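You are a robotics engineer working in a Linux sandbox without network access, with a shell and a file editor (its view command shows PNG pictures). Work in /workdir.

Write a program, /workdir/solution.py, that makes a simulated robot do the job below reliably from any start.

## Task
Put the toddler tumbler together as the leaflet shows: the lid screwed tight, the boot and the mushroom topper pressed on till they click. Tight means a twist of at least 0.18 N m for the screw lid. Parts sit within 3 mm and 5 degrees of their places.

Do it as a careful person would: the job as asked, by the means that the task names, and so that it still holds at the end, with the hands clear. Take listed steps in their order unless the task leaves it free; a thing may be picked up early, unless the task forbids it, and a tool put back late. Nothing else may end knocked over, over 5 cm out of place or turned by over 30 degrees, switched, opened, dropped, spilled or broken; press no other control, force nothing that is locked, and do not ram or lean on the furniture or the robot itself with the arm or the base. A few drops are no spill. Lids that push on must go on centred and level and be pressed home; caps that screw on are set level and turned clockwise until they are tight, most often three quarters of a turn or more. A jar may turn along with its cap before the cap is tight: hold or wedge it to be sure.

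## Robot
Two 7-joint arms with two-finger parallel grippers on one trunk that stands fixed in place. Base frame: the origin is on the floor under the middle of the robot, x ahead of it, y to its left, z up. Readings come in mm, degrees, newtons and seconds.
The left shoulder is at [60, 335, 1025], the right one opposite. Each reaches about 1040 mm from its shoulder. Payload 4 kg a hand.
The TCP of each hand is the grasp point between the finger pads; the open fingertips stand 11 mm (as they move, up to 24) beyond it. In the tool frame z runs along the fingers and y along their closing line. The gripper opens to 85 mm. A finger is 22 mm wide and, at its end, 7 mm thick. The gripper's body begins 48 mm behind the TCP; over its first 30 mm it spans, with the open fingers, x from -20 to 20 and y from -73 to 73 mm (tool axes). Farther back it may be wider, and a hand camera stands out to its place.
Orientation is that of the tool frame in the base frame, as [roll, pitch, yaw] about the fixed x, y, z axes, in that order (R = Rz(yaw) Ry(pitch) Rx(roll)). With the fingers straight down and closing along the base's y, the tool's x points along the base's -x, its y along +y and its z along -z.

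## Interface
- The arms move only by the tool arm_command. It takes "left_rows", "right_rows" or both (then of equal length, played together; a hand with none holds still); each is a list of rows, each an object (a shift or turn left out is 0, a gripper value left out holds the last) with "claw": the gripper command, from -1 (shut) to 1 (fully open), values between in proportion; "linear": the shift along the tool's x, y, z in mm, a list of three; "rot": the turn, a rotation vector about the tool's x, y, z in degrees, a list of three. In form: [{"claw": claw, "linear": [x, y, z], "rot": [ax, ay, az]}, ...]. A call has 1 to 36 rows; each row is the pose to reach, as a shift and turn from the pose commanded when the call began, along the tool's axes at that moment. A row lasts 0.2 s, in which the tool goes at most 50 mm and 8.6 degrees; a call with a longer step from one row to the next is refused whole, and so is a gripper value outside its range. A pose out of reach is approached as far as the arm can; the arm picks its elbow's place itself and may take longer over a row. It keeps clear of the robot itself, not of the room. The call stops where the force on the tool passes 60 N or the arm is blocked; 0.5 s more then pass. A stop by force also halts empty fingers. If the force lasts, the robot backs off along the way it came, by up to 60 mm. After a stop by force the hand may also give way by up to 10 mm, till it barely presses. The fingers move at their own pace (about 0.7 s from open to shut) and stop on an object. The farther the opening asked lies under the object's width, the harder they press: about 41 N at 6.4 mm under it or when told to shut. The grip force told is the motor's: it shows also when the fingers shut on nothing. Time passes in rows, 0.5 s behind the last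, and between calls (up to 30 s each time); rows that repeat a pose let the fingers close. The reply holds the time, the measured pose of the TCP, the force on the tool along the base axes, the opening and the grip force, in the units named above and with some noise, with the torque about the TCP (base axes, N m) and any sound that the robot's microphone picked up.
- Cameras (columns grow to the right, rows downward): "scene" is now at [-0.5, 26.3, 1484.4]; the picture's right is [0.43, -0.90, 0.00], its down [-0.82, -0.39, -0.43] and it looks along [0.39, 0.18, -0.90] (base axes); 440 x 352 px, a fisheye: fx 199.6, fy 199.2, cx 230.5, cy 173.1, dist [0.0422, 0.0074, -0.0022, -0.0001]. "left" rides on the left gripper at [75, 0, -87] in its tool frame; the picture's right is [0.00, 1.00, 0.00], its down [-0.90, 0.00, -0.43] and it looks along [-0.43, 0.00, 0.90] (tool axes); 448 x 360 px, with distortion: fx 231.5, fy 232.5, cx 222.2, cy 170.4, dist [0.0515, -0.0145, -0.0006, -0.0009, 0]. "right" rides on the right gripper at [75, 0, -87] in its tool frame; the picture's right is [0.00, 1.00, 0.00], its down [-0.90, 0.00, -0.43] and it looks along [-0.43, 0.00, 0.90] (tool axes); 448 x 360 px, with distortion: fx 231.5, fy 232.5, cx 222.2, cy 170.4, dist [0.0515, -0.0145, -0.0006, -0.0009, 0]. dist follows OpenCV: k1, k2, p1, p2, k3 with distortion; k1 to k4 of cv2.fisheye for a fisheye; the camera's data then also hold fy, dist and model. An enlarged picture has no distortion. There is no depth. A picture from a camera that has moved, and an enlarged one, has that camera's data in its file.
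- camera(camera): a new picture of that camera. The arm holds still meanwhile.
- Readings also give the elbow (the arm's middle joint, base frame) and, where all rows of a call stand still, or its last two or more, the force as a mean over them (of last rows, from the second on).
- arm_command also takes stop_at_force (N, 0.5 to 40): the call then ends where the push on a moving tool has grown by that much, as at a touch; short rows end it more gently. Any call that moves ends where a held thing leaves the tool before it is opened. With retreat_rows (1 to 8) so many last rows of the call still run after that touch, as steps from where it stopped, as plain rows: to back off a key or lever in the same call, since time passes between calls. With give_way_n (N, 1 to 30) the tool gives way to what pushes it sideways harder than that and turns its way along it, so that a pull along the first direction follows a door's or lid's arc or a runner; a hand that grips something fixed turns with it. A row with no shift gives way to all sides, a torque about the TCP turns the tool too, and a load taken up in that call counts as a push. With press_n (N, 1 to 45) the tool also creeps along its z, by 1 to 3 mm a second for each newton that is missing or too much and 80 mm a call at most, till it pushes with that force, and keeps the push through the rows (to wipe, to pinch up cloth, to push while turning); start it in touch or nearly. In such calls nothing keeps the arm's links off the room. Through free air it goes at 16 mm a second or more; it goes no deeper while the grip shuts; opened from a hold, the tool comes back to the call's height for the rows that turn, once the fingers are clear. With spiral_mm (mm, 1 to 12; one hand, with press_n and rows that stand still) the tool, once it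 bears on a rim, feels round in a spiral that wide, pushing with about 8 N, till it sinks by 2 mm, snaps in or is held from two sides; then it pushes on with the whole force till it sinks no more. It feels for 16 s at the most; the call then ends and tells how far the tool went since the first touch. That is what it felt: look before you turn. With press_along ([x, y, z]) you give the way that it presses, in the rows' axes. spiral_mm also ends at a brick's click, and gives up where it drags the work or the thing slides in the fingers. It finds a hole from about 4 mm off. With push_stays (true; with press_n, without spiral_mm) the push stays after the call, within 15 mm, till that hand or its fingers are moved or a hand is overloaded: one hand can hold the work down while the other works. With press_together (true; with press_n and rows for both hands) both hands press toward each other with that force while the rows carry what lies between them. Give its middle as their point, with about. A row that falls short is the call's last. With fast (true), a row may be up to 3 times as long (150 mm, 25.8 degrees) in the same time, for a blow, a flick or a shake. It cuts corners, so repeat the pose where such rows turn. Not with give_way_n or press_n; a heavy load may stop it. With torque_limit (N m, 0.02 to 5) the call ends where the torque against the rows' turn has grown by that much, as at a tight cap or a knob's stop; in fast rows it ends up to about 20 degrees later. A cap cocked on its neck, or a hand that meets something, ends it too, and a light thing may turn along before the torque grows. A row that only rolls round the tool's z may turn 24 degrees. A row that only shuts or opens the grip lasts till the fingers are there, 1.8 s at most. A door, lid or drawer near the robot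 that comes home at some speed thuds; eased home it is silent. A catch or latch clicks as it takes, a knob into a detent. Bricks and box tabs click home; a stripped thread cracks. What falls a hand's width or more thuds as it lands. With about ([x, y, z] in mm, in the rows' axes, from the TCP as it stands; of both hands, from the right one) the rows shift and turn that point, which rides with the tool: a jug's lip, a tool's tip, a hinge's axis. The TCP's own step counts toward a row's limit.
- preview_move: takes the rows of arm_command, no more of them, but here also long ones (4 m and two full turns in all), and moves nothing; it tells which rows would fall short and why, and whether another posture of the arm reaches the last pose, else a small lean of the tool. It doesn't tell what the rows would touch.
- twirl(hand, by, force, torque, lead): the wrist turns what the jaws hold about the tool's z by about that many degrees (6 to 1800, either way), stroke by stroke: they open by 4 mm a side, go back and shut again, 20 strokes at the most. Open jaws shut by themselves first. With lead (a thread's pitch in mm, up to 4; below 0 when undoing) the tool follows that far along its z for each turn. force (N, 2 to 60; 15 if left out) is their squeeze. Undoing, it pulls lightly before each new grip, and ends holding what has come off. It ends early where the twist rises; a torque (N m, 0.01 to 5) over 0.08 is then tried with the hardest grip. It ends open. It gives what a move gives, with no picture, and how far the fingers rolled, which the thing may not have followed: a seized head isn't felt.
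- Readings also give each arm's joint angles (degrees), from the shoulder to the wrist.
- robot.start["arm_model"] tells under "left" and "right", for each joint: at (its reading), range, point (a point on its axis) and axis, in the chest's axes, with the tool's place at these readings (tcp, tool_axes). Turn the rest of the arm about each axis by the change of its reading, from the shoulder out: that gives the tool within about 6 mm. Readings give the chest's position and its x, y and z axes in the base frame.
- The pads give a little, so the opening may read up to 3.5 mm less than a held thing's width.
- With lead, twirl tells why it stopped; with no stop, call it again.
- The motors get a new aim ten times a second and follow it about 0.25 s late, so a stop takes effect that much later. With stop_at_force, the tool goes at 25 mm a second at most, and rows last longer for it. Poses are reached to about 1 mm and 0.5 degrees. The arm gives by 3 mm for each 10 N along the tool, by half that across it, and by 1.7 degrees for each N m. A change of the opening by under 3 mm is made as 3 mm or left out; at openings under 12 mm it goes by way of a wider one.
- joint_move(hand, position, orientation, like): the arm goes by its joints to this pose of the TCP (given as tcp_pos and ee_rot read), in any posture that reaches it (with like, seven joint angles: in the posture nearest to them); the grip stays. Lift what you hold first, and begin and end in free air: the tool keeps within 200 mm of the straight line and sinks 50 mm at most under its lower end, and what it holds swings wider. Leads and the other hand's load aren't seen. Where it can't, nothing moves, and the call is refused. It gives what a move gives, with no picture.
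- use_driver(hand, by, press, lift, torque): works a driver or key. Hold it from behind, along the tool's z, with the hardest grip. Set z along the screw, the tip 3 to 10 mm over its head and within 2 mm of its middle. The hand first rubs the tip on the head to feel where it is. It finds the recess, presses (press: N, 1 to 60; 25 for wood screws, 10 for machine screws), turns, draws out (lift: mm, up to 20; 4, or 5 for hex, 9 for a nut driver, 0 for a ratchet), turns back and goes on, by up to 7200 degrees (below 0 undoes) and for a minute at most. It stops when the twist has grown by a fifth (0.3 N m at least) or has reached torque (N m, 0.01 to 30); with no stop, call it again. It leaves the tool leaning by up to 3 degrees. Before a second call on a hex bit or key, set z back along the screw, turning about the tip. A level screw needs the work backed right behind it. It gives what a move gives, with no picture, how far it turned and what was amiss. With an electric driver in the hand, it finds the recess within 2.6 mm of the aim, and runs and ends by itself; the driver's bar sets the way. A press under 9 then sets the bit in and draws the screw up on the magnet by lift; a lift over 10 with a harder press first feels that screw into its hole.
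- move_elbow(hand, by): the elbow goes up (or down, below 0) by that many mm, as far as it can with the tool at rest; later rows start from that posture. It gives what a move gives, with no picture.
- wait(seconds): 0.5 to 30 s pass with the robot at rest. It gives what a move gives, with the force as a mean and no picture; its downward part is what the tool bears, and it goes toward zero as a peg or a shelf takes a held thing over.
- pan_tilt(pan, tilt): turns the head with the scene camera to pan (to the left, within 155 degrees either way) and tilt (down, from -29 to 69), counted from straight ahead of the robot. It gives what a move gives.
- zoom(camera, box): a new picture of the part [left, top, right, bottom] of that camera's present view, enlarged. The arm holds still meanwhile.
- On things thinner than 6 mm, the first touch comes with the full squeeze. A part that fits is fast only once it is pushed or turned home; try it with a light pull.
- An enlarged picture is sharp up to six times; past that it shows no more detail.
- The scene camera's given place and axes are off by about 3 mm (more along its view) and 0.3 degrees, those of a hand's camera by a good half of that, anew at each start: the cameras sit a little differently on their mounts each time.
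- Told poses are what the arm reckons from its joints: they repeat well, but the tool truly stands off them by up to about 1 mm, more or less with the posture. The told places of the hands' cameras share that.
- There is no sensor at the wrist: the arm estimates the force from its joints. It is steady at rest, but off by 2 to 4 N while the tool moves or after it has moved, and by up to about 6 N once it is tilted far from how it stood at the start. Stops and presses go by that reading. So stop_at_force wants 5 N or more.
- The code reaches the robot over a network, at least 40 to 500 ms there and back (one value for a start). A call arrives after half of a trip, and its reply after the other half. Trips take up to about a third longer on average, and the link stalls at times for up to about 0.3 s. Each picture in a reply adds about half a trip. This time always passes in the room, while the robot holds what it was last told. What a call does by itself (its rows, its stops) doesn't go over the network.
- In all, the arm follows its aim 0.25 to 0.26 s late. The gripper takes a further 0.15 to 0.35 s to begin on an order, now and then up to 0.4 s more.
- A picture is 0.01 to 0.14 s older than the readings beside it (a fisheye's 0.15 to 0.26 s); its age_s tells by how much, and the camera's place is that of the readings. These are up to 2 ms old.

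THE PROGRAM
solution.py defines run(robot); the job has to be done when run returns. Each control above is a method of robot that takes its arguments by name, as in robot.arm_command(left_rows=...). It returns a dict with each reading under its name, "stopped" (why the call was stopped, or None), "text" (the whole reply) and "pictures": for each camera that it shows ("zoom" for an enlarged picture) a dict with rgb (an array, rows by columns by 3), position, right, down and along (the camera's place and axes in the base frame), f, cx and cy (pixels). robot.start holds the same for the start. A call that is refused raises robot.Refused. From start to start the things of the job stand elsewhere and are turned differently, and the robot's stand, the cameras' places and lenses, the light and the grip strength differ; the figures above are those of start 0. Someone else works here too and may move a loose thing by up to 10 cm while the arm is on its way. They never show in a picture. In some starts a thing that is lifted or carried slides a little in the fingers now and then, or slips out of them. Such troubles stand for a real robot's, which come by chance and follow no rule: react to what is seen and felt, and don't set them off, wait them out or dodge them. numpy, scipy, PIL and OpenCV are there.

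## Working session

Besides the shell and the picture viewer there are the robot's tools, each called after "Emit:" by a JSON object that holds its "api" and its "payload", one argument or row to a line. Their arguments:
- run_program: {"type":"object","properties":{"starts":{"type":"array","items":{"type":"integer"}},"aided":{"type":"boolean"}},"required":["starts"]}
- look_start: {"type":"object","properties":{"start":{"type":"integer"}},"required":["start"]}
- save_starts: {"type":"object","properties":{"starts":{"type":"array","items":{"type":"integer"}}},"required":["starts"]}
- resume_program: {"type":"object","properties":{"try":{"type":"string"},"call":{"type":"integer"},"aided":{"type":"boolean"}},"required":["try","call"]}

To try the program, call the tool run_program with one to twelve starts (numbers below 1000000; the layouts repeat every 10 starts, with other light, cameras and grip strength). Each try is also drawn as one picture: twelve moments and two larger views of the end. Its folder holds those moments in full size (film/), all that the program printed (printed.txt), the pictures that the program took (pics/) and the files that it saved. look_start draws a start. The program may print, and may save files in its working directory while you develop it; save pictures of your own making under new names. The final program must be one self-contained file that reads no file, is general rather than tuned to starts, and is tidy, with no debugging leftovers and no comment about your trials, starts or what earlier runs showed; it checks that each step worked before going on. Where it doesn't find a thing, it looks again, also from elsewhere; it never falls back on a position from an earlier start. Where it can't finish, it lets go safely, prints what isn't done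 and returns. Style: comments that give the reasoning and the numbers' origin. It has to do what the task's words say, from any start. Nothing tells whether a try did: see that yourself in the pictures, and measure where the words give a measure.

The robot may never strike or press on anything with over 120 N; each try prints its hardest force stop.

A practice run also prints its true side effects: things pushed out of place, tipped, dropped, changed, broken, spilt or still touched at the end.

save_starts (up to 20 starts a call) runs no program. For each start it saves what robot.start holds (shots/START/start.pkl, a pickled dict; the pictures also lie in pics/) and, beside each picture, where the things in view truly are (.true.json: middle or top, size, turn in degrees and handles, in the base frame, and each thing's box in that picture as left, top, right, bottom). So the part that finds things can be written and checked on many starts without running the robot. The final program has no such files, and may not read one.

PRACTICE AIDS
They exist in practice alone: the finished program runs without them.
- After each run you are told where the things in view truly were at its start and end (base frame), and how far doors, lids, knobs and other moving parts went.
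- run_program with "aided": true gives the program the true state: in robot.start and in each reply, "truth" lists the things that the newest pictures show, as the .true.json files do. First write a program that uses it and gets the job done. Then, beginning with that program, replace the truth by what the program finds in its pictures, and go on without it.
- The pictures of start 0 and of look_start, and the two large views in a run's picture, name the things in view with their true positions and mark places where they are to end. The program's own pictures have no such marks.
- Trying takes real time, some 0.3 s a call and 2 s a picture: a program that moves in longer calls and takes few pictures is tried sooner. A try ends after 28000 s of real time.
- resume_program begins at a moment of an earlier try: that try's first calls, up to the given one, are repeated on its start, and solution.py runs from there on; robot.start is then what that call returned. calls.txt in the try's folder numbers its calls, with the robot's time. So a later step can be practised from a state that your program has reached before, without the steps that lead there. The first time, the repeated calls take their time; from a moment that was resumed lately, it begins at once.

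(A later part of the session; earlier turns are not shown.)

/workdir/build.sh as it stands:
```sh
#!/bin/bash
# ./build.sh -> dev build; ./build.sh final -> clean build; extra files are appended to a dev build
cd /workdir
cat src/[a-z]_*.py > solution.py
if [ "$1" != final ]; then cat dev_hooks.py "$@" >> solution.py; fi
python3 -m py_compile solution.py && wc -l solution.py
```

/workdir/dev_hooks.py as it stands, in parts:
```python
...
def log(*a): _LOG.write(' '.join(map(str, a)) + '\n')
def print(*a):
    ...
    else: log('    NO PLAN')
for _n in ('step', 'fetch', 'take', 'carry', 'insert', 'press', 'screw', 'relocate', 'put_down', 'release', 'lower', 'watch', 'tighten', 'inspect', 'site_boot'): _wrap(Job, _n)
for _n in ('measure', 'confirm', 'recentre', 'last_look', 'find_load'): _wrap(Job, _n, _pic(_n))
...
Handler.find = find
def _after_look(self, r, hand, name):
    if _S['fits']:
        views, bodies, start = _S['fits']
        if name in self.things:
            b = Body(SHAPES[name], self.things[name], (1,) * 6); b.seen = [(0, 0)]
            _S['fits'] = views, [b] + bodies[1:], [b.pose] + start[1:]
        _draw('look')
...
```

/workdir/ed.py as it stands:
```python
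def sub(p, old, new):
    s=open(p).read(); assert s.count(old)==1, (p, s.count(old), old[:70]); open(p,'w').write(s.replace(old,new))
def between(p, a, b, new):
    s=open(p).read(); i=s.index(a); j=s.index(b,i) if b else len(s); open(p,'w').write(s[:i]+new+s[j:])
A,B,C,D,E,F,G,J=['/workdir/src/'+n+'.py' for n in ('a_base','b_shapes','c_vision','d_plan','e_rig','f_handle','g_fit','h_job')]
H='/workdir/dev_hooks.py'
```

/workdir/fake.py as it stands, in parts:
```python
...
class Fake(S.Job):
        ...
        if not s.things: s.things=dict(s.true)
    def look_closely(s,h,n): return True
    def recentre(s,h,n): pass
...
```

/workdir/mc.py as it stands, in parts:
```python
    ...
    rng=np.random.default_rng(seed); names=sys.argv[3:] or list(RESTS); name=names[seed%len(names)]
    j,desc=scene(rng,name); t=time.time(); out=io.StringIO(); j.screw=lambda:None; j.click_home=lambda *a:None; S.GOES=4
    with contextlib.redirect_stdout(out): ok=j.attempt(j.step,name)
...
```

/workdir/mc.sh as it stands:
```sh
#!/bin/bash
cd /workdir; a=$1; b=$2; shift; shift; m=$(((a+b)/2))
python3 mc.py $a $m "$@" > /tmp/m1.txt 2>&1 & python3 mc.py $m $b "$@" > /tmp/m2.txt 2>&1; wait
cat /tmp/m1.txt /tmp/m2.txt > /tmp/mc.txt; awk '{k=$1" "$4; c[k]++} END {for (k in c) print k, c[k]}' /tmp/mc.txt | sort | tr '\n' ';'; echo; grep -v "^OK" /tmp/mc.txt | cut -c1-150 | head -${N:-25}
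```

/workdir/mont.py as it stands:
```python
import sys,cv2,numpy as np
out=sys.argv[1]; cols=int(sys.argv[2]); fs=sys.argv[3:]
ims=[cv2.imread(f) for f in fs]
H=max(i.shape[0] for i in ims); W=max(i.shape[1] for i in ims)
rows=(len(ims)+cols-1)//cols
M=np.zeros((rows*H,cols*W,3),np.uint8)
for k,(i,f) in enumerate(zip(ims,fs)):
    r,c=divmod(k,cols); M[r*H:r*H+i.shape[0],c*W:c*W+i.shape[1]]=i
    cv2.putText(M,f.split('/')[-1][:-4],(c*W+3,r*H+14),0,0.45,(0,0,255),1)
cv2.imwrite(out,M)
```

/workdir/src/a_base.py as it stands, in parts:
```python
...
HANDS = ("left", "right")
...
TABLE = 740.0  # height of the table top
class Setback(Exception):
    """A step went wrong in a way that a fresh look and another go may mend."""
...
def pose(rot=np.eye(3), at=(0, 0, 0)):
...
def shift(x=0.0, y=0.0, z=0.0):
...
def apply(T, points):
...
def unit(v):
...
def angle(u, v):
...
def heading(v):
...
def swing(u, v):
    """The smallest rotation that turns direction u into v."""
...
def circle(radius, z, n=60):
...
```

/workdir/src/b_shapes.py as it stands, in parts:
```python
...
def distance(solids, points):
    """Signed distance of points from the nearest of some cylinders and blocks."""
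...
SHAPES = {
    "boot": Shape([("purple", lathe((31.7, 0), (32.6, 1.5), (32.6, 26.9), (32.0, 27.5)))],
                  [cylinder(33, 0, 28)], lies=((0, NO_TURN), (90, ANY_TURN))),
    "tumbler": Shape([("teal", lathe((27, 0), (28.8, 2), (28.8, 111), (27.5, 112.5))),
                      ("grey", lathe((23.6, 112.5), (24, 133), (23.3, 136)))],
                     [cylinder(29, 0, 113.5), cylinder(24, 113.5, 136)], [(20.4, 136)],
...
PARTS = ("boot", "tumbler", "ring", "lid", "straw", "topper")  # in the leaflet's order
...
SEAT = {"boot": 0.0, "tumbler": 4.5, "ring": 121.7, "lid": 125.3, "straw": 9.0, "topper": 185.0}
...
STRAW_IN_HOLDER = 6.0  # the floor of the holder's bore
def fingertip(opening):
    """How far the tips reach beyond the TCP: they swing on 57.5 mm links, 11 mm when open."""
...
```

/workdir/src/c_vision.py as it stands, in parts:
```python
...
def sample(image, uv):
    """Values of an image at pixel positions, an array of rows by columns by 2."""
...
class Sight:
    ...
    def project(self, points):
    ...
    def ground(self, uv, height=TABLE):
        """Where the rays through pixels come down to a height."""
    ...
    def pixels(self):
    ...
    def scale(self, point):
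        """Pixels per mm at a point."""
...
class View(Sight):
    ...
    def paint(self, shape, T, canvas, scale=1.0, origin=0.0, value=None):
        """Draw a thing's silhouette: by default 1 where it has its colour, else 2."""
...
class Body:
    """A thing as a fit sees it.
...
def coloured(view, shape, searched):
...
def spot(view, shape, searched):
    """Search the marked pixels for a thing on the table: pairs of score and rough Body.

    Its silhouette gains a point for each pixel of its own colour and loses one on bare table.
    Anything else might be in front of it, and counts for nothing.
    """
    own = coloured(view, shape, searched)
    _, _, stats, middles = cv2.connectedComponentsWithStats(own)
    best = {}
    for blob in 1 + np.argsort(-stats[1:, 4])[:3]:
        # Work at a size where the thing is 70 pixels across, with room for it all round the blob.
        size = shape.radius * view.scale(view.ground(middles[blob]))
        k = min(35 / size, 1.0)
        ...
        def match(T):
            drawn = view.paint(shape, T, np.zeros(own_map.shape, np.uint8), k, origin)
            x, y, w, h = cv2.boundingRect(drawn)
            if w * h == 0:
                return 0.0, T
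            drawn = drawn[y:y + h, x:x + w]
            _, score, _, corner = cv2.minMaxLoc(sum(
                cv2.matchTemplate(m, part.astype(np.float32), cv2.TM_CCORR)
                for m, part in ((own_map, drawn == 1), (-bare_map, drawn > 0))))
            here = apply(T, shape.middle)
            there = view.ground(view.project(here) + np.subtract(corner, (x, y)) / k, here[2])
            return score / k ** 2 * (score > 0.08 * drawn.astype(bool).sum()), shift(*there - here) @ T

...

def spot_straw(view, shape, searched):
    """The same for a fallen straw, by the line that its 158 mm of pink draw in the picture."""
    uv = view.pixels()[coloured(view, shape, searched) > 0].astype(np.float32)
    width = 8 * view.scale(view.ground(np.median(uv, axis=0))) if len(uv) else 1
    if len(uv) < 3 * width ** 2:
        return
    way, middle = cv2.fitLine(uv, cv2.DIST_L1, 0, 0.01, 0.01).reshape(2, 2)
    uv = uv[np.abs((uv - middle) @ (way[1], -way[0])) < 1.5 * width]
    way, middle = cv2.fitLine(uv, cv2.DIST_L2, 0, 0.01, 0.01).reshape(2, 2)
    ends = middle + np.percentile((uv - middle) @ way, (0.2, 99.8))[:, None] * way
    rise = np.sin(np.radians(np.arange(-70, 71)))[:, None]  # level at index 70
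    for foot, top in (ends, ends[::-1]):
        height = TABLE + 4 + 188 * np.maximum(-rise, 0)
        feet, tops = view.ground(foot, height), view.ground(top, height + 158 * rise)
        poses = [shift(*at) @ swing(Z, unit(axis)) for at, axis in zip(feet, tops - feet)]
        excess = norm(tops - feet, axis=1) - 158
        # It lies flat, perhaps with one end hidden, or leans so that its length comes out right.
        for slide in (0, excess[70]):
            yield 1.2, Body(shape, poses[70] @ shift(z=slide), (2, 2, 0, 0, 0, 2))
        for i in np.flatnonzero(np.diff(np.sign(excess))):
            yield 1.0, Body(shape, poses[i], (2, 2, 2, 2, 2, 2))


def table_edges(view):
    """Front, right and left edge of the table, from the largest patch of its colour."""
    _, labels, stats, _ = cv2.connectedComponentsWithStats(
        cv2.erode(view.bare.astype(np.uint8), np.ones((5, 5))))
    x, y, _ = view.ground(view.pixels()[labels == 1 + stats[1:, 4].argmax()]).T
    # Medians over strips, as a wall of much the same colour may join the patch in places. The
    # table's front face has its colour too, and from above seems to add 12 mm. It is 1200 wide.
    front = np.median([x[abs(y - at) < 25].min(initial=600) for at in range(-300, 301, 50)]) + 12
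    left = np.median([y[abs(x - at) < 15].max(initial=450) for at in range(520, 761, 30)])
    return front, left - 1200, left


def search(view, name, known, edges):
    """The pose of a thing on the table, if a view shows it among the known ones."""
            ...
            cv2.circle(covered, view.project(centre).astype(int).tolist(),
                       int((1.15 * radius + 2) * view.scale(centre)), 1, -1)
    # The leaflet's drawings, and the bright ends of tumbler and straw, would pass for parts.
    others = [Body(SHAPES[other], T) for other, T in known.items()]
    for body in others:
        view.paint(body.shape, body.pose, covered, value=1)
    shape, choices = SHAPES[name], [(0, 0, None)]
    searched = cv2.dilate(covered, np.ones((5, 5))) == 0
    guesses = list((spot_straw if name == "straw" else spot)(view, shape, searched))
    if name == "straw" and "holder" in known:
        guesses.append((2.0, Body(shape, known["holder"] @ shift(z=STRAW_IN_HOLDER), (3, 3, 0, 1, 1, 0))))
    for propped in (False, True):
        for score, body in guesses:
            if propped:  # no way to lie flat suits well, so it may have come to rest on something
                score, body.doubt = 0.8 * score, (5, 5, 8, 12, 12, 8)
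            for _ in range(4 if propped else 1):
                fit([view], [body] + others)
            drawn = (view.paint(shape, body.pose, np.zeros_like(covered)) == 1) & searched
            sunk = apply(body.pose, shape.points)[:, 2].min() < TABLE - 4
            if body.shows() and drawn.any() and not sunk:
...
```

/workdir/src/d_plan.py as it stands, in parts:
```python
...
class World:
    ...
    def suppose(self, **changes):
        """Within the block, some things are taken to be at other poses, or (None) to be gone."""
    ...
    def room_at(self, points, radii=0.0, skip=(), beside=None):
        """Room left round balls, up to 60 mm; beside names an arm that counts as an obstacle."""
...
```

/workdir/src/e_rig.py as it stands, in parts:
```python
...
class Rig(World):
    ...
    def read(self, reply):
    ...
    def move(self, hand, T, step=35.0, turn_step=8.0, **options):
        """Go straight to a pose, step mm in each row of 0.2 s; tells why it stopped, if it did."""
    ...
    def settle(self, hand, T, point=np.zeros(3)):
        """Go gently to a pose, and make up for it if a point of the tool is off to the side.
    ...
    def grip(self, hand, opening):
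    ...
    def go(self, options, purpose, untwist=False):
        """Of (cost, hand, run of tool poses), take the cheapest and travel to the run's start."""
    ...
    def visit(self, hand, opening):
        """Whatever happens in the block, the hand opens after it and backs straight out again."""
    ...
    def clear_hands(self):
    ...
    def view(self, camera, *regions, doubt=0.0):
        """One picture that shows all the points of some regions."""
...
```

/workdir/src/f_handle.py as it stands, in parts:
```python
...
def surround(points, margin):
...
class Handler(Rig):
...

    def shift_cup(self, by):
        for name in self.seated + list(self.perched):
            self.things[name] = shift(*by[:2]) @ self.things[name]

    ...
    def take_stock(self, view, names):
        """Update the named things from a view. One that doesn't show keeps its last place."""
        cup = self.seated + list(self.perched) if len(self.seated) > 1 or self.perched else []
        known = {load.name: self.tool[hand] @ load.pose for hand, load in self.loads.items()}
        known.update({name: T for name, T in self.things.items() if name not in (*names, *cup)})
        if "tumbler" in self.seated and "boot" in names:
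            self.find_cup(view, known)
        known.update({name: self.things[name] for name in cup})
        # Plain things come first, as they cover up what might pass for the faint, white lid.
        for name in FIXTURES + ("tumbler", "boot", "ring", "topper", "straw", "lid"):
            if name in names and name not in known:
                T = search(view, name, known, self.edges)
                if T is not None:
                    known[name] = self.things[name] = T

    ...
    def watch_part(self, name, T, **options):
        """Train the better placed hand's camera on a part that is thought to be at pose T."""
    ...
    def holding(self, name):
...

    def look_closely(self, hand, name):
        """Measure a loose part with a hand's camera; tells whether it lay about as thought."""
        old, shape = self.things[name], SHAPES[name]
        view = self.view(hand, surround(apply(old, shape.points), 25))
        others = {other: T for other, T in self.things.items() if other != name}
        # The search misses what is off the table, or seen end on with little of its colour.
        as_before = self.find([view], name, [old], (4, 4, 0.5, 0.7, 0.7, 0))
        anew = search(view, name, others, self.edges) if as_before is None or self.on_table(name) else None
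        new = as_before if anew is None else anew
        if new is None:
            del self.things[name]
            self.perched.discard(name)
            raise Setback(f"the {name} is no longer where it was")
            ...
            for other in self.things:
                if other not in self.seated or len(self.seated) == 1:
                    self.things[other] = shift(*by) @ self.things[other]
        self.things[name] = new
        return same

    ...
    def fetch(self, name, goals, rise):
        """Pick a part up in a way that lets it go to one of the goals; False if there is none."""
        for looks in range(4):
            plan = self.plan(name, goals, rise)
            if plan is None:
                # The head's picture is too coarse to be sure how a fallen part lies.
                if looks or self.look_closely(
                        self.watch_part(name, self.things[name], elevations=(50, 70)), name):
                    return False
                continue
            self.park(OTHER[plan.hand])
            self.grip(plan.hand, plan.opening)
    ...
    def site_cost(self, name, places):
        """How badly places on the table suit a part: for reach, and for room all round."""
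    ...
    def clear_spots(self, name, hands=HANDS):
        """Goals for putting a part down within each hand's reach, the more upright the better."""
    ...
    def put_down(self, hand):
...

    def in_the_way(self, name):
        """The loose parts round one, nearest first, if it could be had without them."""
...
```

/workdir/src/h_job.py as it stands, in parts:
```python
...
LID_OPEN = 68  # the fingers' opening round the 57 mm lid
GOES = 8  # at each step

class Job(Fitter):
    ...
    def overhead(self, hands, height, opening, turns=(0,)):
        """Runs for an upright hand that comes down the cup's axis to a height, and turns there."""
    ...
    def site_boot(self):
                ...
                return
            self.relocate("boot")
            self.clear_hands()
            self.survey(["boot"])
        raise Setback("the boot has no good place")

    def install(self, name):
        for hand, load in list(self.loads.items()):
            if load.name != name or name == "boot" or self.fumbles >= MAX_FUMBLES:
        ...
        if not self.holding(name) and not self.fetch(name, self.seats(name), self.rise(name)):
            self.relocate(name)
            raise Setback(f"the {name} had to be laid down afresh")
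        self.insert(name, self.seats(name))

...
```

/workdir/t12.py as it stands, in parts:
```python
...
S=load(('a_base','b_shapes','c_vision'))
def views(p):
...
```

View /workdir/m.png

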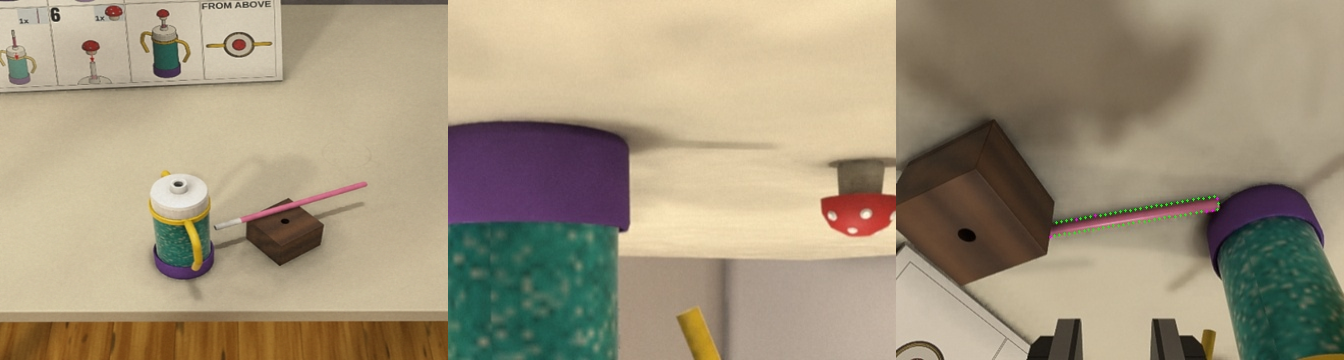

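```bash
cd /workdir && python3 - <<'EOF'
from ed import *
between(C,'def spot_straw(','def table_edges','''def spot_straw(view, shape, searched, known):
    """The same for the straw, by the line that its 158 mm of pink draw in the picture."""
    def gap(T):
        return min((distance(SHAPES[name].solids, apply(inv(P) @ T, shape.skin)).min()
                    for name, P in known.items()), default=100)

    if "holder" in known:
        yield 2.0, Body(shape, known["holder"] @ shift(z=STRAW_IN_HOLDER), (3, 3, 0, 1, 1, 0))
    uv = view.pixels()[coloured(view, shape, searched) > 0].astype(np.float32)
    width = 8 * view.scale(view.ground(np.median(uv, axis=0))) if len(uv) else 1
    if len(uv) < 3 * width ** 2:
        return
    way, middle = cv2.fitLine(uv, cv2.DIST_L1, 0, 0.01, 0.01).reshape(2, 2)
    uv = uv[np.abs((uv - middle) @ (way[1], -way[0])) < 1.5 * width]
    way, middle = cv2.fitLine(uv, cv2.DIST_L2, 0, 0.01, 0.01).reshape(2, 2)
    ends = middle + np.percentile((uv - middle) @ way, (0.2, 99.8))[:, None] * way
    # Fallen, it lies flat on the table or on the holder, or has one end down and leans on something.
    rise = np.sin(np.radians([0, 0, *range(-70, 71)]))[:, None]
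    height = TABLE + 4 + 188 * np.maximum(-rise, 0)
    height[1] += 46
    for foot, top in (ends, ends[::-1]):
        feet, tops = view.ground(foot, height), view.ground(top, height + 158 * rise)
        poses = [shift(*at) @ swing(Z, unit(axis)) for at, axis in zip(feet, tops - feet)]
        excess = norm(tops - feet, axis=1) - 158
        for i, hidden in product(np.flatnonzero(excess[:2] < 8), (0, 1)):  # either end may be hidden
            T = poses[i] @ shift(z=hidden * excess[i])
            if gap(T) > -6 and (i == 0 or gap(T) < 6):
                yield 1.2, Body(shape, T, (2, 2, 0, 0, 0, 2))
        for i in 2 + np.flatnonzero(np.diff(np.sign(excess[2:]))):
            yield 1 / (1 + (gap(poses[i]) / 12) ** 2), Body(shape, poses[i], (2, 2, 2, 2, 2, 2))


''')
sub(C,'''    guesses = list((spot_straw if name == "straw" else spot)(view, shape, searched))
    if name == "straw" and "holder" in known:
        guesses.append((2.0, Body(shape, known["holder"] @ shift(z=STRAW_IN_HOLDER), (3, 3, 0, 1, 1, 0))))
''','''    guesses = (list(spot_straw(view, shape, searched, known)) if name == "straw"
               else spot(view, shape, searched))
''')
sub(F,'''    def look_closely(self, hand, name):''','''    def look_closely(self, hand, name, margin=25):''')
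sub(F,'''surround(apply(old, shape.points), 25))
        others''','''surround(apply(old, shape.points), margin))
        others''')
sub(F,'''        for looks in range(4):
            plan = self.plan(name, goals, rise)
            if plan is None:
                # The head's picture is too coarse to be sure how a fallen part lies.
                if looks or self.look_closely(
                        self.watch_part(name, self.things[name], elevations=(50, 70)), name):
                    return False
                continue
''','''        # The head's picture is too coarse to be sure how a fallen part lies. So when that leads to
        # no plan, or has led to setbacks, a hand takes a look from above first.
        for looks in range(4):
            plan = None if self.setbacks > 1 and not looks else self.plan(name, goals, rise)
            if plan is None:
                if looks:
                    return False
                self.look_closely(self.watch_part(name, self.things[name], elevations=(50, 70)), name, 60)
                continue
''')
between(F,'    def in_the_way(self, name):','\0','') if False else None
s=open(F).read(); a=s.index('    def in_the_way(self, name):')
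s=s[:a]+'''    def can_take(self, name, **changes):
        """Whether a part could be picked up if some things stood elsewhere, or (None) were gone."""
        with self.suppose(**changes):
            return self.plan(name, self.clear_spots(name), 40) is not None

    def in_the_way(self, name):
        """The loose parts round one, nearest first, if it could be had without them."""
        skin = apply(self.things[name], SHAPES[name].skin)
        gaps = {other: distance(SHAPES[other].solids, apply(inv(T), skin)).min()
                for other, T in self.things.items() if other in PARTS and other not in [name, *self.cup()]}
        near = sorted((other for other in gaps if gaps[other] < 100), key=gaps.get)
        return near if near and self.can_take(name, **dict.fromkeys(near)) else []

    def relocate(self, name):
        """Move a part to a clear spot or, if it is hemmed in, a loose part beside it instead."""
        if (self.holding(name) or self.fetch(name, self.clear_spots(name), 40)
                or any(self.fetch(part, self.clear_spots(part), 40) for part in self.in_the_way(name))):
            self.put_down(next(iter(self.loads)))
            return True
        return False
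'''
open(F,'w').write(s)
sub(F,'''    def shift_cup(self, by):
''','''    def cup(self):
        """The parts that stand together. The boot on its own is still a loose part."""
        parts = self.seated + list(self.perched)
        return parts if len(parts) > 1 else []

    def shift_cup(self, by):
''')
sub(F,'''        cup = self.seated + list(self.perched) if len(self.seated) > 1 or self.perched else []
''','''        cup = self.cup()
''')
sub(F,'''                if other not in self.seated or len(self.seated) == 1:
''','''                if other not in self.cup():
''')
sub(J,'''            self.relocate("boot")
            self.clear_hands()
''','''            if not self.relocate("boot"):
                raise Setback("neither hand can get at the boot")
            self.clear_hands()
''')
sub(J,'''    def install(self, name):
''','''    def way_aside(self, name):
        """The free shift of the cup to the best place that lets a hand get at a part."""
        cup = {part: self.things[part] for part in self.seated}
        skin = np.vstack([apply(T, SHAPES[part].skin) for part, T in cup.items()])
        shifts = np.vstack([circle(far, 0, 12) for far in (50, 90, 130)])
        with self.suppose(**dict.fromkeys(cup)):
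            costs = self.site_cost("boot", cup["boot"][:3, 3] + shifts)
            room = self.room_at(skin + shifts[:, None, None] * np.linspace(0, 1, 14)[:, None, None],
                                skip=["table"]).min(2)
        free = room.min(1) > np.minimum(room[:, 0], 8) - 1
        for by in shifts[free][costs[free].argsort()][:5]:
            if self.can_take(name, **{part: shift(*by) @ T for part, T in cup.items()}):
                return by
        raise Setback(f"neither hand can get at the {name}")

    def move_cup(self, by):
        """Carry the cup by its lid or neck, 4 mm over the table: a slip then leaves it standing."""
        part, width, tips = ("lid", 57, 11) if "lid" in self.seated else ("tumbler", 48, 126)
        height = TABLE + SEAT[part] + tips + fingertip(width)
        hand, run = self.go([(cost, hand, run + [shift(*by) @ run[-1]])
                             for cost, hand, run in self.overhead(HANDS, height, width + 11)], "move the cup")
        self.recentre(hand, part)
        tool = pose(run[1][:3, :3], (*self.things[part][:2, 3], height))
        with self.visit(hand, width + 11):
            self.settle(hand, tool)
            self.grip(hand, 0)
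            for T in (shift(z=4) @ tool, shift(*by + 4 * Z) @ tool, shift(*by) @ tool):
                if self.move(hand, T, 4, stop_at_force=10):
                    break
            self.shift_cup((self.tool[hand] - tool)[:3, 3])

    def install(self, name):
''')
sub(J,'''            self.relocate(name)
            raise Setback(f"the {name} had to be laid down afresh")
''','''            if self.relocate(name):
                raise Setback(f"the {name} couldn't be taken as it lay")
            if self.perched or not self.cup():
                raise Setback(f"neither hand can get at the {name}")
            self.move_cup(self.way_aside(name))
            raise Setback(f"the cup was in the way to the {name}")
''')
sub(J,'GOES = 8  # at each step','GOES = 12  # at each step')
s=open('fake.py').read().replace("def look_closely(s,h,n): return True","def look_closely(s,h,n,m=0): return True"); open('fake.py','w').write(s)
s=open('mc.py').read().replace("S.GOES=4","S.GOES=5"); open('mc.py','w').write(s)
s=open('dev_hooks.py').read().replace("def _after_look(self, r, hand, name):","def _after_look(self, r, hand, name, *a):").replace("'inspect', 'site_boot')","'inspect', 'site_boot', 'move_cup', 'way_aside')"); open('dev_hooks.py','w').write(s)
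EOF
./build.sh && time ./mc.sh 0 50 lid topper
```

```text
2235 solution.py
OK lid 25;OK topper 25;
real	3m45.442s
user	6m55.517s
sys	0m1.212s
```

```bash
cd /workdir && grep -n "def move_cup\|def way_aside\|^GOES" src/h_job.py && sort -k9 -n /tmp/mc.txt | awk '$(NF-1)>1' | cut -c1-100 | head; python3 t12.py 'runs/03[012]_*/v*_look.pkl' 2>&1 | cut -c1-120 | head -20
```

```text
11:GOES = 12  # at each step
222:    def way_aside(self, name):
237:    def move_cup(self, by):
OK  41 L6 topper t180 at[646.  12.] gap-0 2  27s
OK  47 L0 topper t146 at[655.  14.] gap-0 3  49s
30_start30/v003_look.pkl tumbler [-6.   1.6 -0.2] tilt 90 90 head 132 0.3
art30/v004_last_look.pkl tumbler NONE 90
30_start30/v010_look.pkl ring [-4.9 -2.3 -0.3] tilt 67 67 head -110 0.4
art30/v016_last_look.pkl lid [-4.3  3.2  2. ] tilt 0 0 head -69 1.6
art30/v029_last_look.pkl topper [-4.9 -0.2  0.5] tilt 0 0 head 142 0.4
30_start30/v030_look.pkl topper [-4.9  0.2  0.5] tilt 180 180 head 129 0.4
30_start30/v031_look.pkl topper [ 4.4 -2.1  0.5] tilt 180 180 head 43 0.5
30_start31/v043_look.pkl straw NONE 90
30_start31/v050_look.pkl straw [-112.  -111.    54.2] tilt 55 90 head -109 0.9
30_start32/v026_look.pkl straw NONE 90
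art32/v030_last_look.pkl straw NONE 90
art32/v032_last_look.pkl straw NONE 90
30_start32/v042_look.pkl topper [ 0.5 -1.6 -0.5] tilt 0 152 head 46 0.4
art32/v045_last_look.pkl topper NONE 152
30_start33/v009_look.pkl ring NONE 180
30_start33/v018_look.pkl ring NONE 180
30_start33/v019_look.pkl ring NONE 180
30_start33/v023_look.pkl ring NONE 180
30_start33/v026_look.pkl ring NONE 180
30_start33/v027_look.pkl ring NONE 180
```

```bash
cd /workdir && python3 t12.py 'runs/03[12]_*/v???_look.pkl' 2>&1 | cut -c1-120 | head -20; cat t10.py | head -30; ls runs/032_start33/state_* | tail -4; sed -n '224,227p' runs/032_start33/calls.txt | cut -c1-150
```

```text
32_start32/v030_look.pkl straw [ -4.7   3.5 -13.6] tilt 81 72 head 77 0.2
32_start32/v031_look.pkl straw [  0.7   4.5 -28. ] tilt 90 72 head 74 0.2
32_start32/v033_look.pkl straw [-26.3 -16.    0. ] tilt 90 90 head -150 0.1
32_start32/v042_look.pkl topper [-2.   0.5  0.5] tilt 0 180 head 97 0.5
32_start32/v043_look.pkl topper NONE 180
32_start33/v024_look.pkl straw NONE 90
32_start33/v025_look.pkl straw NONE 90
32_start33/v026_look.pkl straw NONE 90
32_start33/v027_look.pkl straw NONE 90
32_start33/v028_look.pkl straw NONE 90
32_start33/v029_look.pkl straw NONE 90
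32_start33/v030_look.pkl straw NONE 90
32_start37/v001_look.pkl tumbler [ 8.5 23.2 -0.2] tilt 90 90 head 68 0.1
32_start37/v040_look.pkl straw [-53.6 -34.7  60.2] tilt 49 90 head -63 1.6
from fake import *
def restore(path):
    d, loads, unseen, start, n = pickle.load(open(path,'rb'))
    j=Fake.__new__(Fake); S.World.__init__(j,start); j.__dict__.update(d); j.robot=Robot(start); j.loads={h:S.Load(*l) for h,l in loads.items()}
    if not unseen: j.room.pop('unseen')
    j.notes=[]; j.legs=0; j.true={}
    return j
if __name__=='__main__':
    j=restore('runs/024_start4/state_84.pkl')
    print(j.joints['left'])
    old=j.route
    def route(h,g):
        r=old(h,g); print('route',j.joints[h].round(),*[q.round() for q in r or []],sep='\n   ')
        for a,b in zip([j.joints[h]]+r,r):
            T=j.arms[h].forward(np.linspace(a,b,12))[2]; print('  z',T[:,2,2].round(2),T[-1,:3,3].round())
        return r
    j.route=route
    goals=j.seats('ring'); print([round(c,1) for c,_ in goals])
    name,held,op=j.loads['left']
    for c,h,run in j.placings('ring',held,op,goals,60.7):
        w=j.ways(h,run,'right')
        if h=='left': print(round(c,1),run[0][:3,2].round(2), w and [(w.cost[i].round(1),w.first[i].round().tolist()) for i in [np.argmin(w.cost+S.norm(w.first-j.joints[h],axis=1)/150)]])
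    j.carry('left',goals,60.7)
runs/032_start33/state_58.pkl
runs/032_start33/state_71.pkl
runs/032_start33/state_8.pkl
runs/032_start33/state_87.pkl
224 405.6 s zoom
225 405.8 s zoom
226 406.0 s zoom
227 409.2 s arm_command
```

```bash
cd /workdir && sed -n '/DROP straw/,/DROP topper/p' runs/032_start32/log.txt | grep -v "^ *#" | grep -E "moved|straw mid|PRINT|plan " | cut -c1-190 | head -16; sed -n '/DROP topper/,$p' runs/032_start32/log.txt | grep -E "!!|topper mid|PRINT|plan " | cut -c1-190 | head -18; d=runs/032_start32; python3 mont.py m.png 3 $d/v030_look.jpg $d/v031_look.jpg $d/v033_look.jpg $d/v042_look.jpg $d/v043_look.jpg runs/032_start37/v040_look.jpg
```

```text
      !! moved straw [637.0, -84.0, 939.0] -> [654.0, -54.0, 841.0] 56
PRINT Setback: the straw slipped out of the fingers.
      !! moved straw [654.0, -54.0, 841.0] -> [578.0, -174.0, 772.0] 72
  >plan straw 191.25654543836117 t=565.0 #281
    v30 straw mid [ 566.56 -167.85  744.  ] tilt 90.0 moved [0. 0. 0.] rot [-0. -0.  0.] seen [[0, 0]] TRUE [578.0, -174.0, 772.0] tilt 72 yaw -70.0
  >plan straw 191.25654543836117 t=575.7 #284
   >plan straw 40 t=575.7 #284
    plan right tool z [ 0.04  0.26 -0.97] in part: z [0.14 0.96 0.26] x [ 0.04  0.26 -0.97] at [ -3.4  -22.82  43.82] lift 75.0 open 26.0 q [ -13.   41.  -23.   95.    0.   43. -103.]
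   <plan cpu 14.2
    v31 straw mid [ 578.7  -169.46  744.  ] tilt 90.0 moved [0. 0. 0.] rot [-0. -0. -0.] seen [[0, 0]] TRUE [578.0, -174.0, 772.0] tilt 72 yaw -70.0
    v32 straw mid [ 577.79 -169.2   744.05] tilt 90.1 moved [-0.91  0.26  0.05] rot [-0.07  0.02  0.24] seen [[212.34, 0.78]] TRUE [578.0, -174.0, 772.0] tilt 72 yaw -70.0
      !! moved straw [650.0, -272.0, 772.0] -> [653.0, -272.0, 744.0] 90
PRINT Setback: the straw had to be laid down afresh.
  >plan straw 191.25654543836117 t=626.0 #303
    plan right tool z [-0. -0. -1.] in part: z [ 0.86  0.5  -0.  ] x [-0. -0. -1.] at [-19.01 -11.03 170.  ] lift 45.0 open 26.0 q [  22.   66.   49.   42.  -44.   84. -141.]
  <plan cpu 3.8
      !! DROP topper [692.0, -34.0, 940.0]
      !! moved topper [693.0, -33.0, 953.0] -> [793.0, -98.0, 755.0] 137
PRINT Setback: the topper slipped out of the fingers.
      !! moved topper [793.0, -98.0, 755.0] -> [803.0, -100.0, 753.0] 180
  >plan topper 52.57425101050694 t=795.6 #370
    v42 topper mid [800.96 -99.47 753.5 ] tilt 0.0 moved [0. 0. 0.] rot [ 0.  0. -0.] seen [[0, 0]] TRUE [803.0, -100.0, 753.0] tilt 180 yaw 66.0
  >plan topper 52.57425101050694 t=802.1 #372
    plan right tool z [ 0.34 -0.   -0.94] in part: z [ 0.34 -0.   -0.94] x [-0.94 -0.   -0.34] at [-5.41  0.   28.85] lift 45.0 open 47.0 q [ 14.  59. -17.  54.  28.  52. 145.]
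    v43 topper mid [ 800.07 -100.78  753.46] tilt 0.0 moved [0. 0. 0.] rot [ 0. -0. -0.] seen [[0, 0]] TRUE [803.0, -100.0, 753.0] tilt 180 yaw 66.0
    v44 topper mid [ 799.38 -101.07  753.04] tilt 0.1 moved [-0.69 -0.28 -0.42] rot [-0.09  0.01 -0.  ] seen [[108.42, 0.45]] TRUE [803.0, -100.0, 753.0] tilt 180 yaw 66.0
    v45 topper mid [644.53  22.83 972.95] tilt 1.2 moved [3.41 0.07 3.34] rot [-0.03  1.19  0.01] seen [[99.28, 0.22], [102.39, 0.02]] TRUE [656.0, 26.0, 990.0] tilt 180 yaw 76.0
    v46 topper mid [644.53  22.83 972.95] tilt 1.2 moved [3.41 0.07 3.34] rot [-0.03  1.19  0.01] seen [[99.28, 0.22], [102.39, 0.02]] TRUE [656.0, 26.0, 990.0] tilt 180 yaw 76.0
PRINT Setback: the topper has shifted in the fingers.
  >plan topper 52.57425101050694 t=863.0 #403
    plan right tool z [ 0.32  0.12 -0.94] in part: z [-0.06 -0.34 -0.94] x [ 0.16  0.93 -0.34] at [ 0.94  5.32 28.85] lift 45.0 open 47.0 q [ 28.  37.  25. 105. 137. -27.  47.]
    v47 topper mid [ 627.07 -194.22  753.5 ] tilt 180.0 moved [0. 0. 0.] rot [ 0.  0. -0.] seen [[0, 0]] TRUE [627.0, -193.0, 753.0] tilt 180 yaw 97.0
  >plan topper 52.57425101050694 t=867.6 #406
   >plan topper 40 t=867.6 #406
```

View /workdir/m.png

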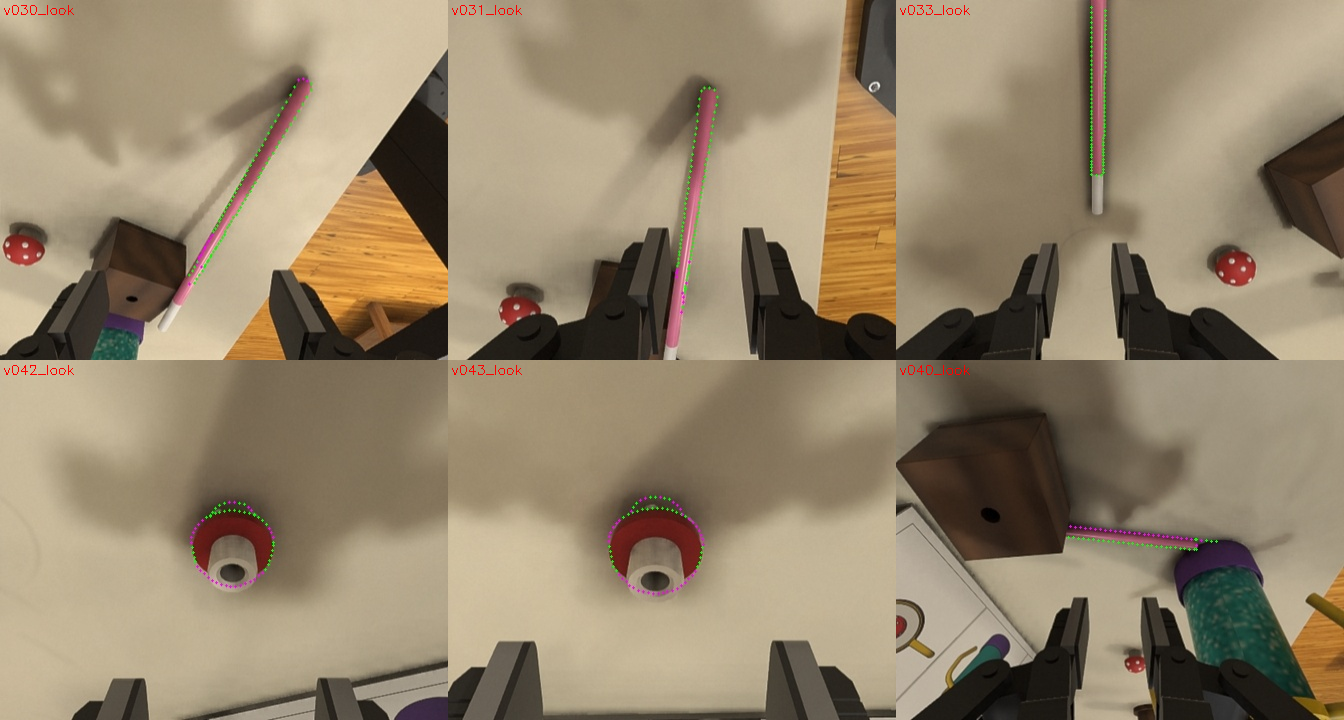

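```bash
cd /workdir && python3 - <<'EOF'
from ed import *
sub(C,'''    # Fallen, it lies flat on the table or on the holder''','''    # Its top is the end where 30 mm of white follow the pink.
    beyond = ends[:, None] + np.outer((-1, 1), np.linspace(0.6, 3, 9))[..., None] * way * width
    odds = 0.7 * np.diff(sample(view.like["white"], beyond).mean(1))[0]
    # Fallen, it lies flat on the table or on the holder''')
sub(C,'''    for foot, top in (ends, ends[::-1]):
''','''    for (foot, top), score in ((ends, 1 + odds), (ends[::-1], 1 - odds)):
''')
sub(C,'yield 1.2, Body(shape, T, (2, 2, 0, 0, 0, 2))','yield 1.2 * score, Body(shape, T, (2, 2, 0, 0, 0, 2))')
sub(C,'yield 1 / (1 + (gap(poses[i]) / 12) ** 2),','yield score / (1 + (gap(poses[i]) / 12) ** 2),')
sub(C,'yield 2.0, Body(shape, known["holder"]','yield 3.0, Body(shape, known["holder"]')
EOF
cat > t25.py <<'EOF'
from t12 import *
for p in sys.argv[1:]:
    v,b,t=views(p); name=b[0][0]; known={n:T for n,T,d,c in b[1:] if n and not c}; view=v[0]
    oldfit=S.fit; print(p[-16:],name,t[name]['centre'],t[name]['tilt'])
    for fn in ('spot','spot_straw'):
        f=getattr(S,fn+'_0',None) or getattr(S,fn); setattr(S,fn+'_0',f)
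        def g(*a,f=f):
            r=list(f(*a)); G[:]=r; return r
        setattr(S,fn,g)
    G=[]; T=S.search(view,name,known,(490,-630,570))
    for sc,B in G: print('  ',round(float(sc),2),S.apply(B.pose,B.shape.middle).round(),'tilt',round(S.angle(B.pose[:3,2],S.Z)),round(S.heading(B.pose[:3,2])),np.round(B.seen,2).tolist(),'*'*(B.pose is T))
EOF
d=runs/032_start32; python3 t25.py $d/v030_look.pkl $d/v033_look.pkl $d/v042_look.pkl $d/v043_look.pkl runs/032_start37/v040_look.pkl; grep -E "v3[345] " $d/log.txt | cut -c1-150
```

```text
32/v030_look.pkl straw [578.0, -174.0, 772.0] 72
   3.0 [ 630. -103.  840.] tilt 0 -101 [[93.64, 0.0]] 
   0.83 [ 581. -212.  790.] tilt 90 -99 [[354.59, 0.57]] 
   0.01 [ 589. -291.  825.] tilt 149 134 [[408.03, 0.11]] 
   0.69 [ 569. -203.  758.] tilt 100 -103 [[381.79, 0.78]] 
   1.57 [ 586. -182.  790.] tilt 90 81 [[338.08, 0.71]] 
   1.57 [ 583. -203.  790.] tilt 90 81 [[379.46, 0.61]] 
   1.26 [ 573. -171.  758.] tilt 81 77 [[336.27, 0.94]] *
   0.01 [ 593. -278.  827.] tilt 28 -27 [[149.63, 0.63]] 
32/v033_look.pkl straw [653.0, -272.0, 744.0] 90
   3.0 [ 642. -104.  840.] tilt 0 -102 [[0, 0]] 
   0.36 [ 627. -288.  744.] tilt 90 -150 [[262.99, 0.99]] 
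   0.36 [ 681. -256.  744.] tilt 90 -150 [[335.35, 0.58]] 
   0.0 [ 675. -260.  830.] tilt 22 -150 [[148.04, 0.62]] 
   2.04 [ 706. -241.  744.] tilt 90 30 [[396.69, 0.5]] 
   2.04 [ 652. -273.  744.] tilt 90 30 [[330.95, 0.98]] *
32/v042_look.pkl topper [803.0, -100.0, 753.0] 180
   628.09 [ 806. -101.  749.] tilt 12 138 [[99.82, 0.75]] 
   548.17 [ 804. -100.  752.] tilt 69 177 [[101.64, 0.67]] 
32/v043_look.pkl topper [803.0, -100.0, 753.0] 180
37/v040_look.pkl straw [709.0, -51.0, 744.0] 90
   3.0 [ 736. -103.  840.] tilt 0 51 [[181.05, 0.0]] 
   1.2 [689. -81. 785.] tilt 95 158 [[373.84, 0.44]] 
   0.98 [645. -90. 810.] tilt 133 108 [[138.4, 0.48]] 
   0.92 [ 677. -100.  814.] tilt 40 -128 [[183.29, 0.51]] 
   1.2 [716. -56. 747.] tilt 99 -10 [[184.7, 0.79]] 
   1.2 [717. -91. 785.] tilt 85 -22 [[288.83, 0.49]] 
   1.2 [641. -63. 782.] tilt 92 -17 [[339.12, 0.36]] 
   1.0 [ 685. -108.  815.] tilt 139 68 [[0, 0]] 
   0.96 [655. -86. 804.] tilt 49 -63 [[227.48, 0.51]] *
    v33 straw mid [ 626.75 -288.    744.  ] tilt 90.0 moved [0. 0. 0.] rot [0. 0. 0.] seen [[0, 0]] TRUE [653.0, -272.0, 744.0] tilt 90 yaw -60.0
    v34 straw mid [ 654.2  -272.27  744.  ] tilt 90.0 moved [0. 0. 0.] rot [-0.  0.  0.] seen [[0, 0]] TRUE [653.0, -272.0, 744.0] tilt 90 yaw -60.0
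    v35 straw mid [ 652.   -273.23  744.  ] tilt 90.0 moved [0. 0. 0.] rot [-0. -0.  0.] seen [[0, 0]] TRUE [653.0, -272.0, 744.0] tilt 90 yaw -60.0
```

```bash
cd /workdir && cat > t26.py <<'EOF'
from t12 import *
import collections
# hue of strongly coloured pixels inside the true place of a part, over saved looks
def hues(view):
    soft=cv2.GaussianBlur(view.rgb.astype(np.float32),(0,0),1.0)+4
    ch=np.log(soft[...,::2]/soft[...,1:2])-S.TABLE_COLOUR
    bare=(S.norm(ch,axis=2)<0.25)&(soft[...,1]>60)
    if bare.mean()>.05: ch-=np.median(ch[bare],0)
    return np.degrees(np.arctan2(ch[...,1],ch[...,0])),S.norm(ch,axis=2),soft
for p in sorted(glob.glob('runs/03[012]_*/v???_look.pkl')):
    v,b,t=views(p); name=b[0][0]
    if name!='topper' or t[name]['tilt']<20 and 'start2' not in p: continue
    h,d,soft=hues(v[0]); uv=v[0].project(np.array(t[name]['centre'])); r=18*v[0].scale(np.array(t[name]['centre']))
    m=(S.norm(v[0].pixels()-uv,axis=2)<r)&(d>0.6)
    if m.sum()>50: print(p[5:21],t[name]['tilt'],m.sum(),np.percentile(h[m],(5,50,95)).round(),np.median(d[m]).round(2),np.median(soft[m],0).round())
EOF
python3 t26.py | awk 'NR%2==0 || /start32/' | head -30
```

```text
030_start30/v031 180 2227 [-0.  5.  6.] 0.95 [167.  61.  58.]
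030_start30/v034 65 2556 [1. 3. 6.] 1.09 [160.  52.  48.]
030_start32/v038 153 2239 [-5. -0.  3.] 1.0 [113.  38.  32.]
030_start32/v039 153 2089 [-3.  1.  3.] 1.08 [142.  47.  40.]
030_start32/v041 152 2555 [-4.  0.  3.] 1.01 [116.  38.  32.]
030_start32/v042 152 3915 [-2.  1.  2.] 1.08 [104.  33.  28.]
030_start32/v043 152 2272 [-3.  2.  3.] 1.07 [135.  43.  38.]
030_start32/v044 152 3330 [-1.  1.  2.] 1.08 [127.  43.  37.]
030_start32/v046 65 1915 [-1.  3.  5.] 1.04 [153.  48.  42.]
030_start33/v015 180 2626 [-3.  3.  4.] 1.01 [159.  52.  44.]
030_start35/v030 180 3311 [-6. -3.  4.] 0.97 [78. 28. 22.]
030_start35/v033 65 3189 [-0.  3.  6.] 1.07 [165.  54.  49.]
031_start21/v026 0 3993 [1. 4. 8.] 1.05 [146.  49.  43.]
031_start22/v032 0 3949 [1. 4. 8.] 1.06 [102.  31.  27.]
031_start24/v027 0 4368 [1. 4. 7.] 1.03 [164.  55.  51.]
031_start25/v029 0 5066 [0. 3. 6.] 1.07 [148.  47.  43.]
031_start27/v026 0 3443 [-0.  3.  7.] 1.04 [175.  59.  53.]
031_start29/v029 0 5089 [-0.  3.  6.] 1.03 [199.  66.  58.]
032_start32/v042 180 2380 [-2.  1.  2.] 1.06 [98. 32. 27.]
032_start32/v043 180 3119 [-2.  2.  3.] 1.04 [104.  34.  29.]
032_start32/v047 180 2356 [-2.  3.  6.] 0.99 [150.  53.  46.]
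032_start32/v048 180 2198 [0. 5. 7.] 0.88 [166.  65.  59.]
032_start32/v050 65 2629 [-1.  2.  6.] 1.07 [180.  57.  50.]
032_start32/v051 65 2467 [-0.  3.  7.] 1.08 [159.  49.  44.]
032_start36/v040 153 3329 [-1.  2.  3.] 1.07 [152.  47.  41.]
```

```bash
cd /workdir && python3 - <<'EOF'
from t12 import *
for p in ('runs/032_start32/v042_look.pkl','runs/032_start32/v043_look.pkl'):
    v,b,t=views(p); view=v[0]; red=view.like['red']>.5
    for n,T,d,c in b[1:]:
        cov=view.paint(S.SHAPES[n],T,np.zeros(red.shape,np.uint8),value=1)
        z=S.apply(S.inv(view.camera)@T,S.SHAPES[n].points)[:,2]
        if cov.any(): print(n,cov.mean().round(2),cov[red].mean().round(2),z.min().round(),z.max().round())
    print('ground',view.ground(view.pixels()[red]).mean(0), red.sum())
EOF
```

```text
leaflet 0.04 0.0 91.0 319.0
ground [ 807.37 -101.81  740.  ] 2541
leaflet 0.0 0.0 163.0 292.0
ground [ 808.49 -101.07  740.  ] 3308
```

```bash
cd /workdir && python3 - <<'EOF'
from ed import *
sub(C,'''            drawn = drawn[y:y + h, x:x + w]
            _, score, _, corner = cv2.minMaxLoc(sum(
                cv2.matchTemplate(m, part.astype(np.float32), cv2.TM_CCORR)
                for m, part in ((own_map, drawn == 1), (-bare_map, drawn > 0))))
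''','''            drawn = drawn[y:y + h, x:x + w]
            _, score, _, corner = cv2.minMaxLoc(sum(
                cv2.matchTemplate(m, np.float32(points)[drawn], cv2.TM_CCORR)
                for m, points in ((own_map, (0, 1, 0)), (bare_map, (0, -1, -0.3)))))
''')
sub(C,'''    Its silhouette gains a point for each pixel of its own colour and loses one on bare table.
    Anything else might be in front of it, and counts for nothing.''','''    Its silhouette gains a point for each pixel of its own colour and loses one on bare table (its
    grey pieces less, as they mirror the table). Anything else might be in front of it, and counts
    for nothing.''')
EOF
d=runs/032_start32; python3 t25.py $d/v042_look.pkl $d/v043_look.pkl; python3 t12.py 'runs/029_*/v???_look.pkl' 'runs/03[12]_*/v???_look.pkl' 2>&1 | grep -v start33 | cut -c1-120 | head -20; head -20 t13.py; grep -l "survey\|table_edges" t*.py
```

```text
32/v042_look.pkl topper [803.0, -100.0, 753.0] 180
   922.45 [ 803. -100.  754.] tilt 102 159 [[110.19, 0.62]] 
   1085.5 [ 802. -100.  754.] tilt 122 159 [[112.86, 0.68]] 
   1482.91 [ 802. -100.  754.] tilt 146 143 [[104.4, 0.75]] 
   970.98 [ 803. -100.  754.] tilt 146 -100 [[131.34, 0.53]] 
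   1732.29 [ 803. -100.  754.] tilt 163 160 [[113.08, 0.77]] 
   1398.35 [ 803. -100.  754.] tilt 163 -21 [[150.95, 0.53]] 
   1665.86 [ 803. -100.  753.] tilt 180 -6 [[131.47, 0.87]] *
32/v043_look.pkl topper [803.0, -100.0, 753.0] 180
   1105.37 [ 802. -101.  754.] tilt 102 179 [[111.21, 0.66]] 
   1353.92 [ 802. -101.  754.] tilt 122 -180 [[111.86, 0.66]] 
   1835.79 [ 802. -101.  754.] tilt 146 -173 [[103.5, 0.81]] 
   2173.15 [ 803. -101.  754.] tilt 163 -180 [[110.86, 0.75]] 
   1733.97 [ 802. -101.  754.] tilt 163 -8 [[139.74, 0.63]] 
   2085.87 [ 802. -101.  753.] tilt 180 -33 [[132.93, 0.78]] *
29_start23/v001_look.pkl tumbler [-0.3 26.4 -0.2] tilt 90 90 head 92 0.6
29_start29/v003_look.pkl tumbler [ 3.9  3.  -0.2] tilt 90 90 head 10 0.1
29_start29/v015_look.pkl lid [-0.3 -4.8 -0.2] tilt 0 0 head -108 0.2
29_start29/v027_look.pkl straw [-5.3 -2.5 -0. ] tilt 1 0 head -166 0.1
31_start23/v001_look.pkl tumbler [-0.5 25.1 -0.2] tilt 90 90 head 92 0.6
32_start32/v030_look.pkl straw [ -4.7   3.5 -13.6] tilt 81 72 head 77 0.2
32_start32/v031_look.pkl straw [  0.7   4.5 -28. ] tilt 90 72 head 74 0.2
32_start37/v001_look.pkl tumbler [ 8.5 23.2 -0.2] tilt 90 90 head 68 0.1
32_start37/v040_look.pkl straw [-53.6 -34.7  60.2] tilt 49 90 head -63 1.4
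from t12 import *
for run,ns in (('030_start30',(39,40,42,44)),('029_start21',None),('029_start26',None),('029_start27',None)):
  for p in sorted(glob.glob(f'runs/{run}/v*_recentre.pkl')+glob.glob(f'runs/{run}/v*_straighten.pkl'))[-7:]:
    v,b,t=views(p); out=[]
    B=[S.Body(S.SHAPES[n],T,d,c) for n,T,d,c in b]; S.fit(v,B)
    for body,(n,*_) in zip(B,b):
        if body.doubt is None: continue
        mid=S.apply(body.pose,body.shape.middle); e=mid-t[n]['centre']; ray=S.unit(mid-v[0].camera[:3,3]); 
        out.append(f"{n} e{e.round(1)} cam-frame perp {((e-ray*(e@ray))@v[0].camera[:3,:3]).round(1)[:2]} ray{ray.round(2)}")
    print(p[-28:-4],*out)
t4.py
t9.py
```

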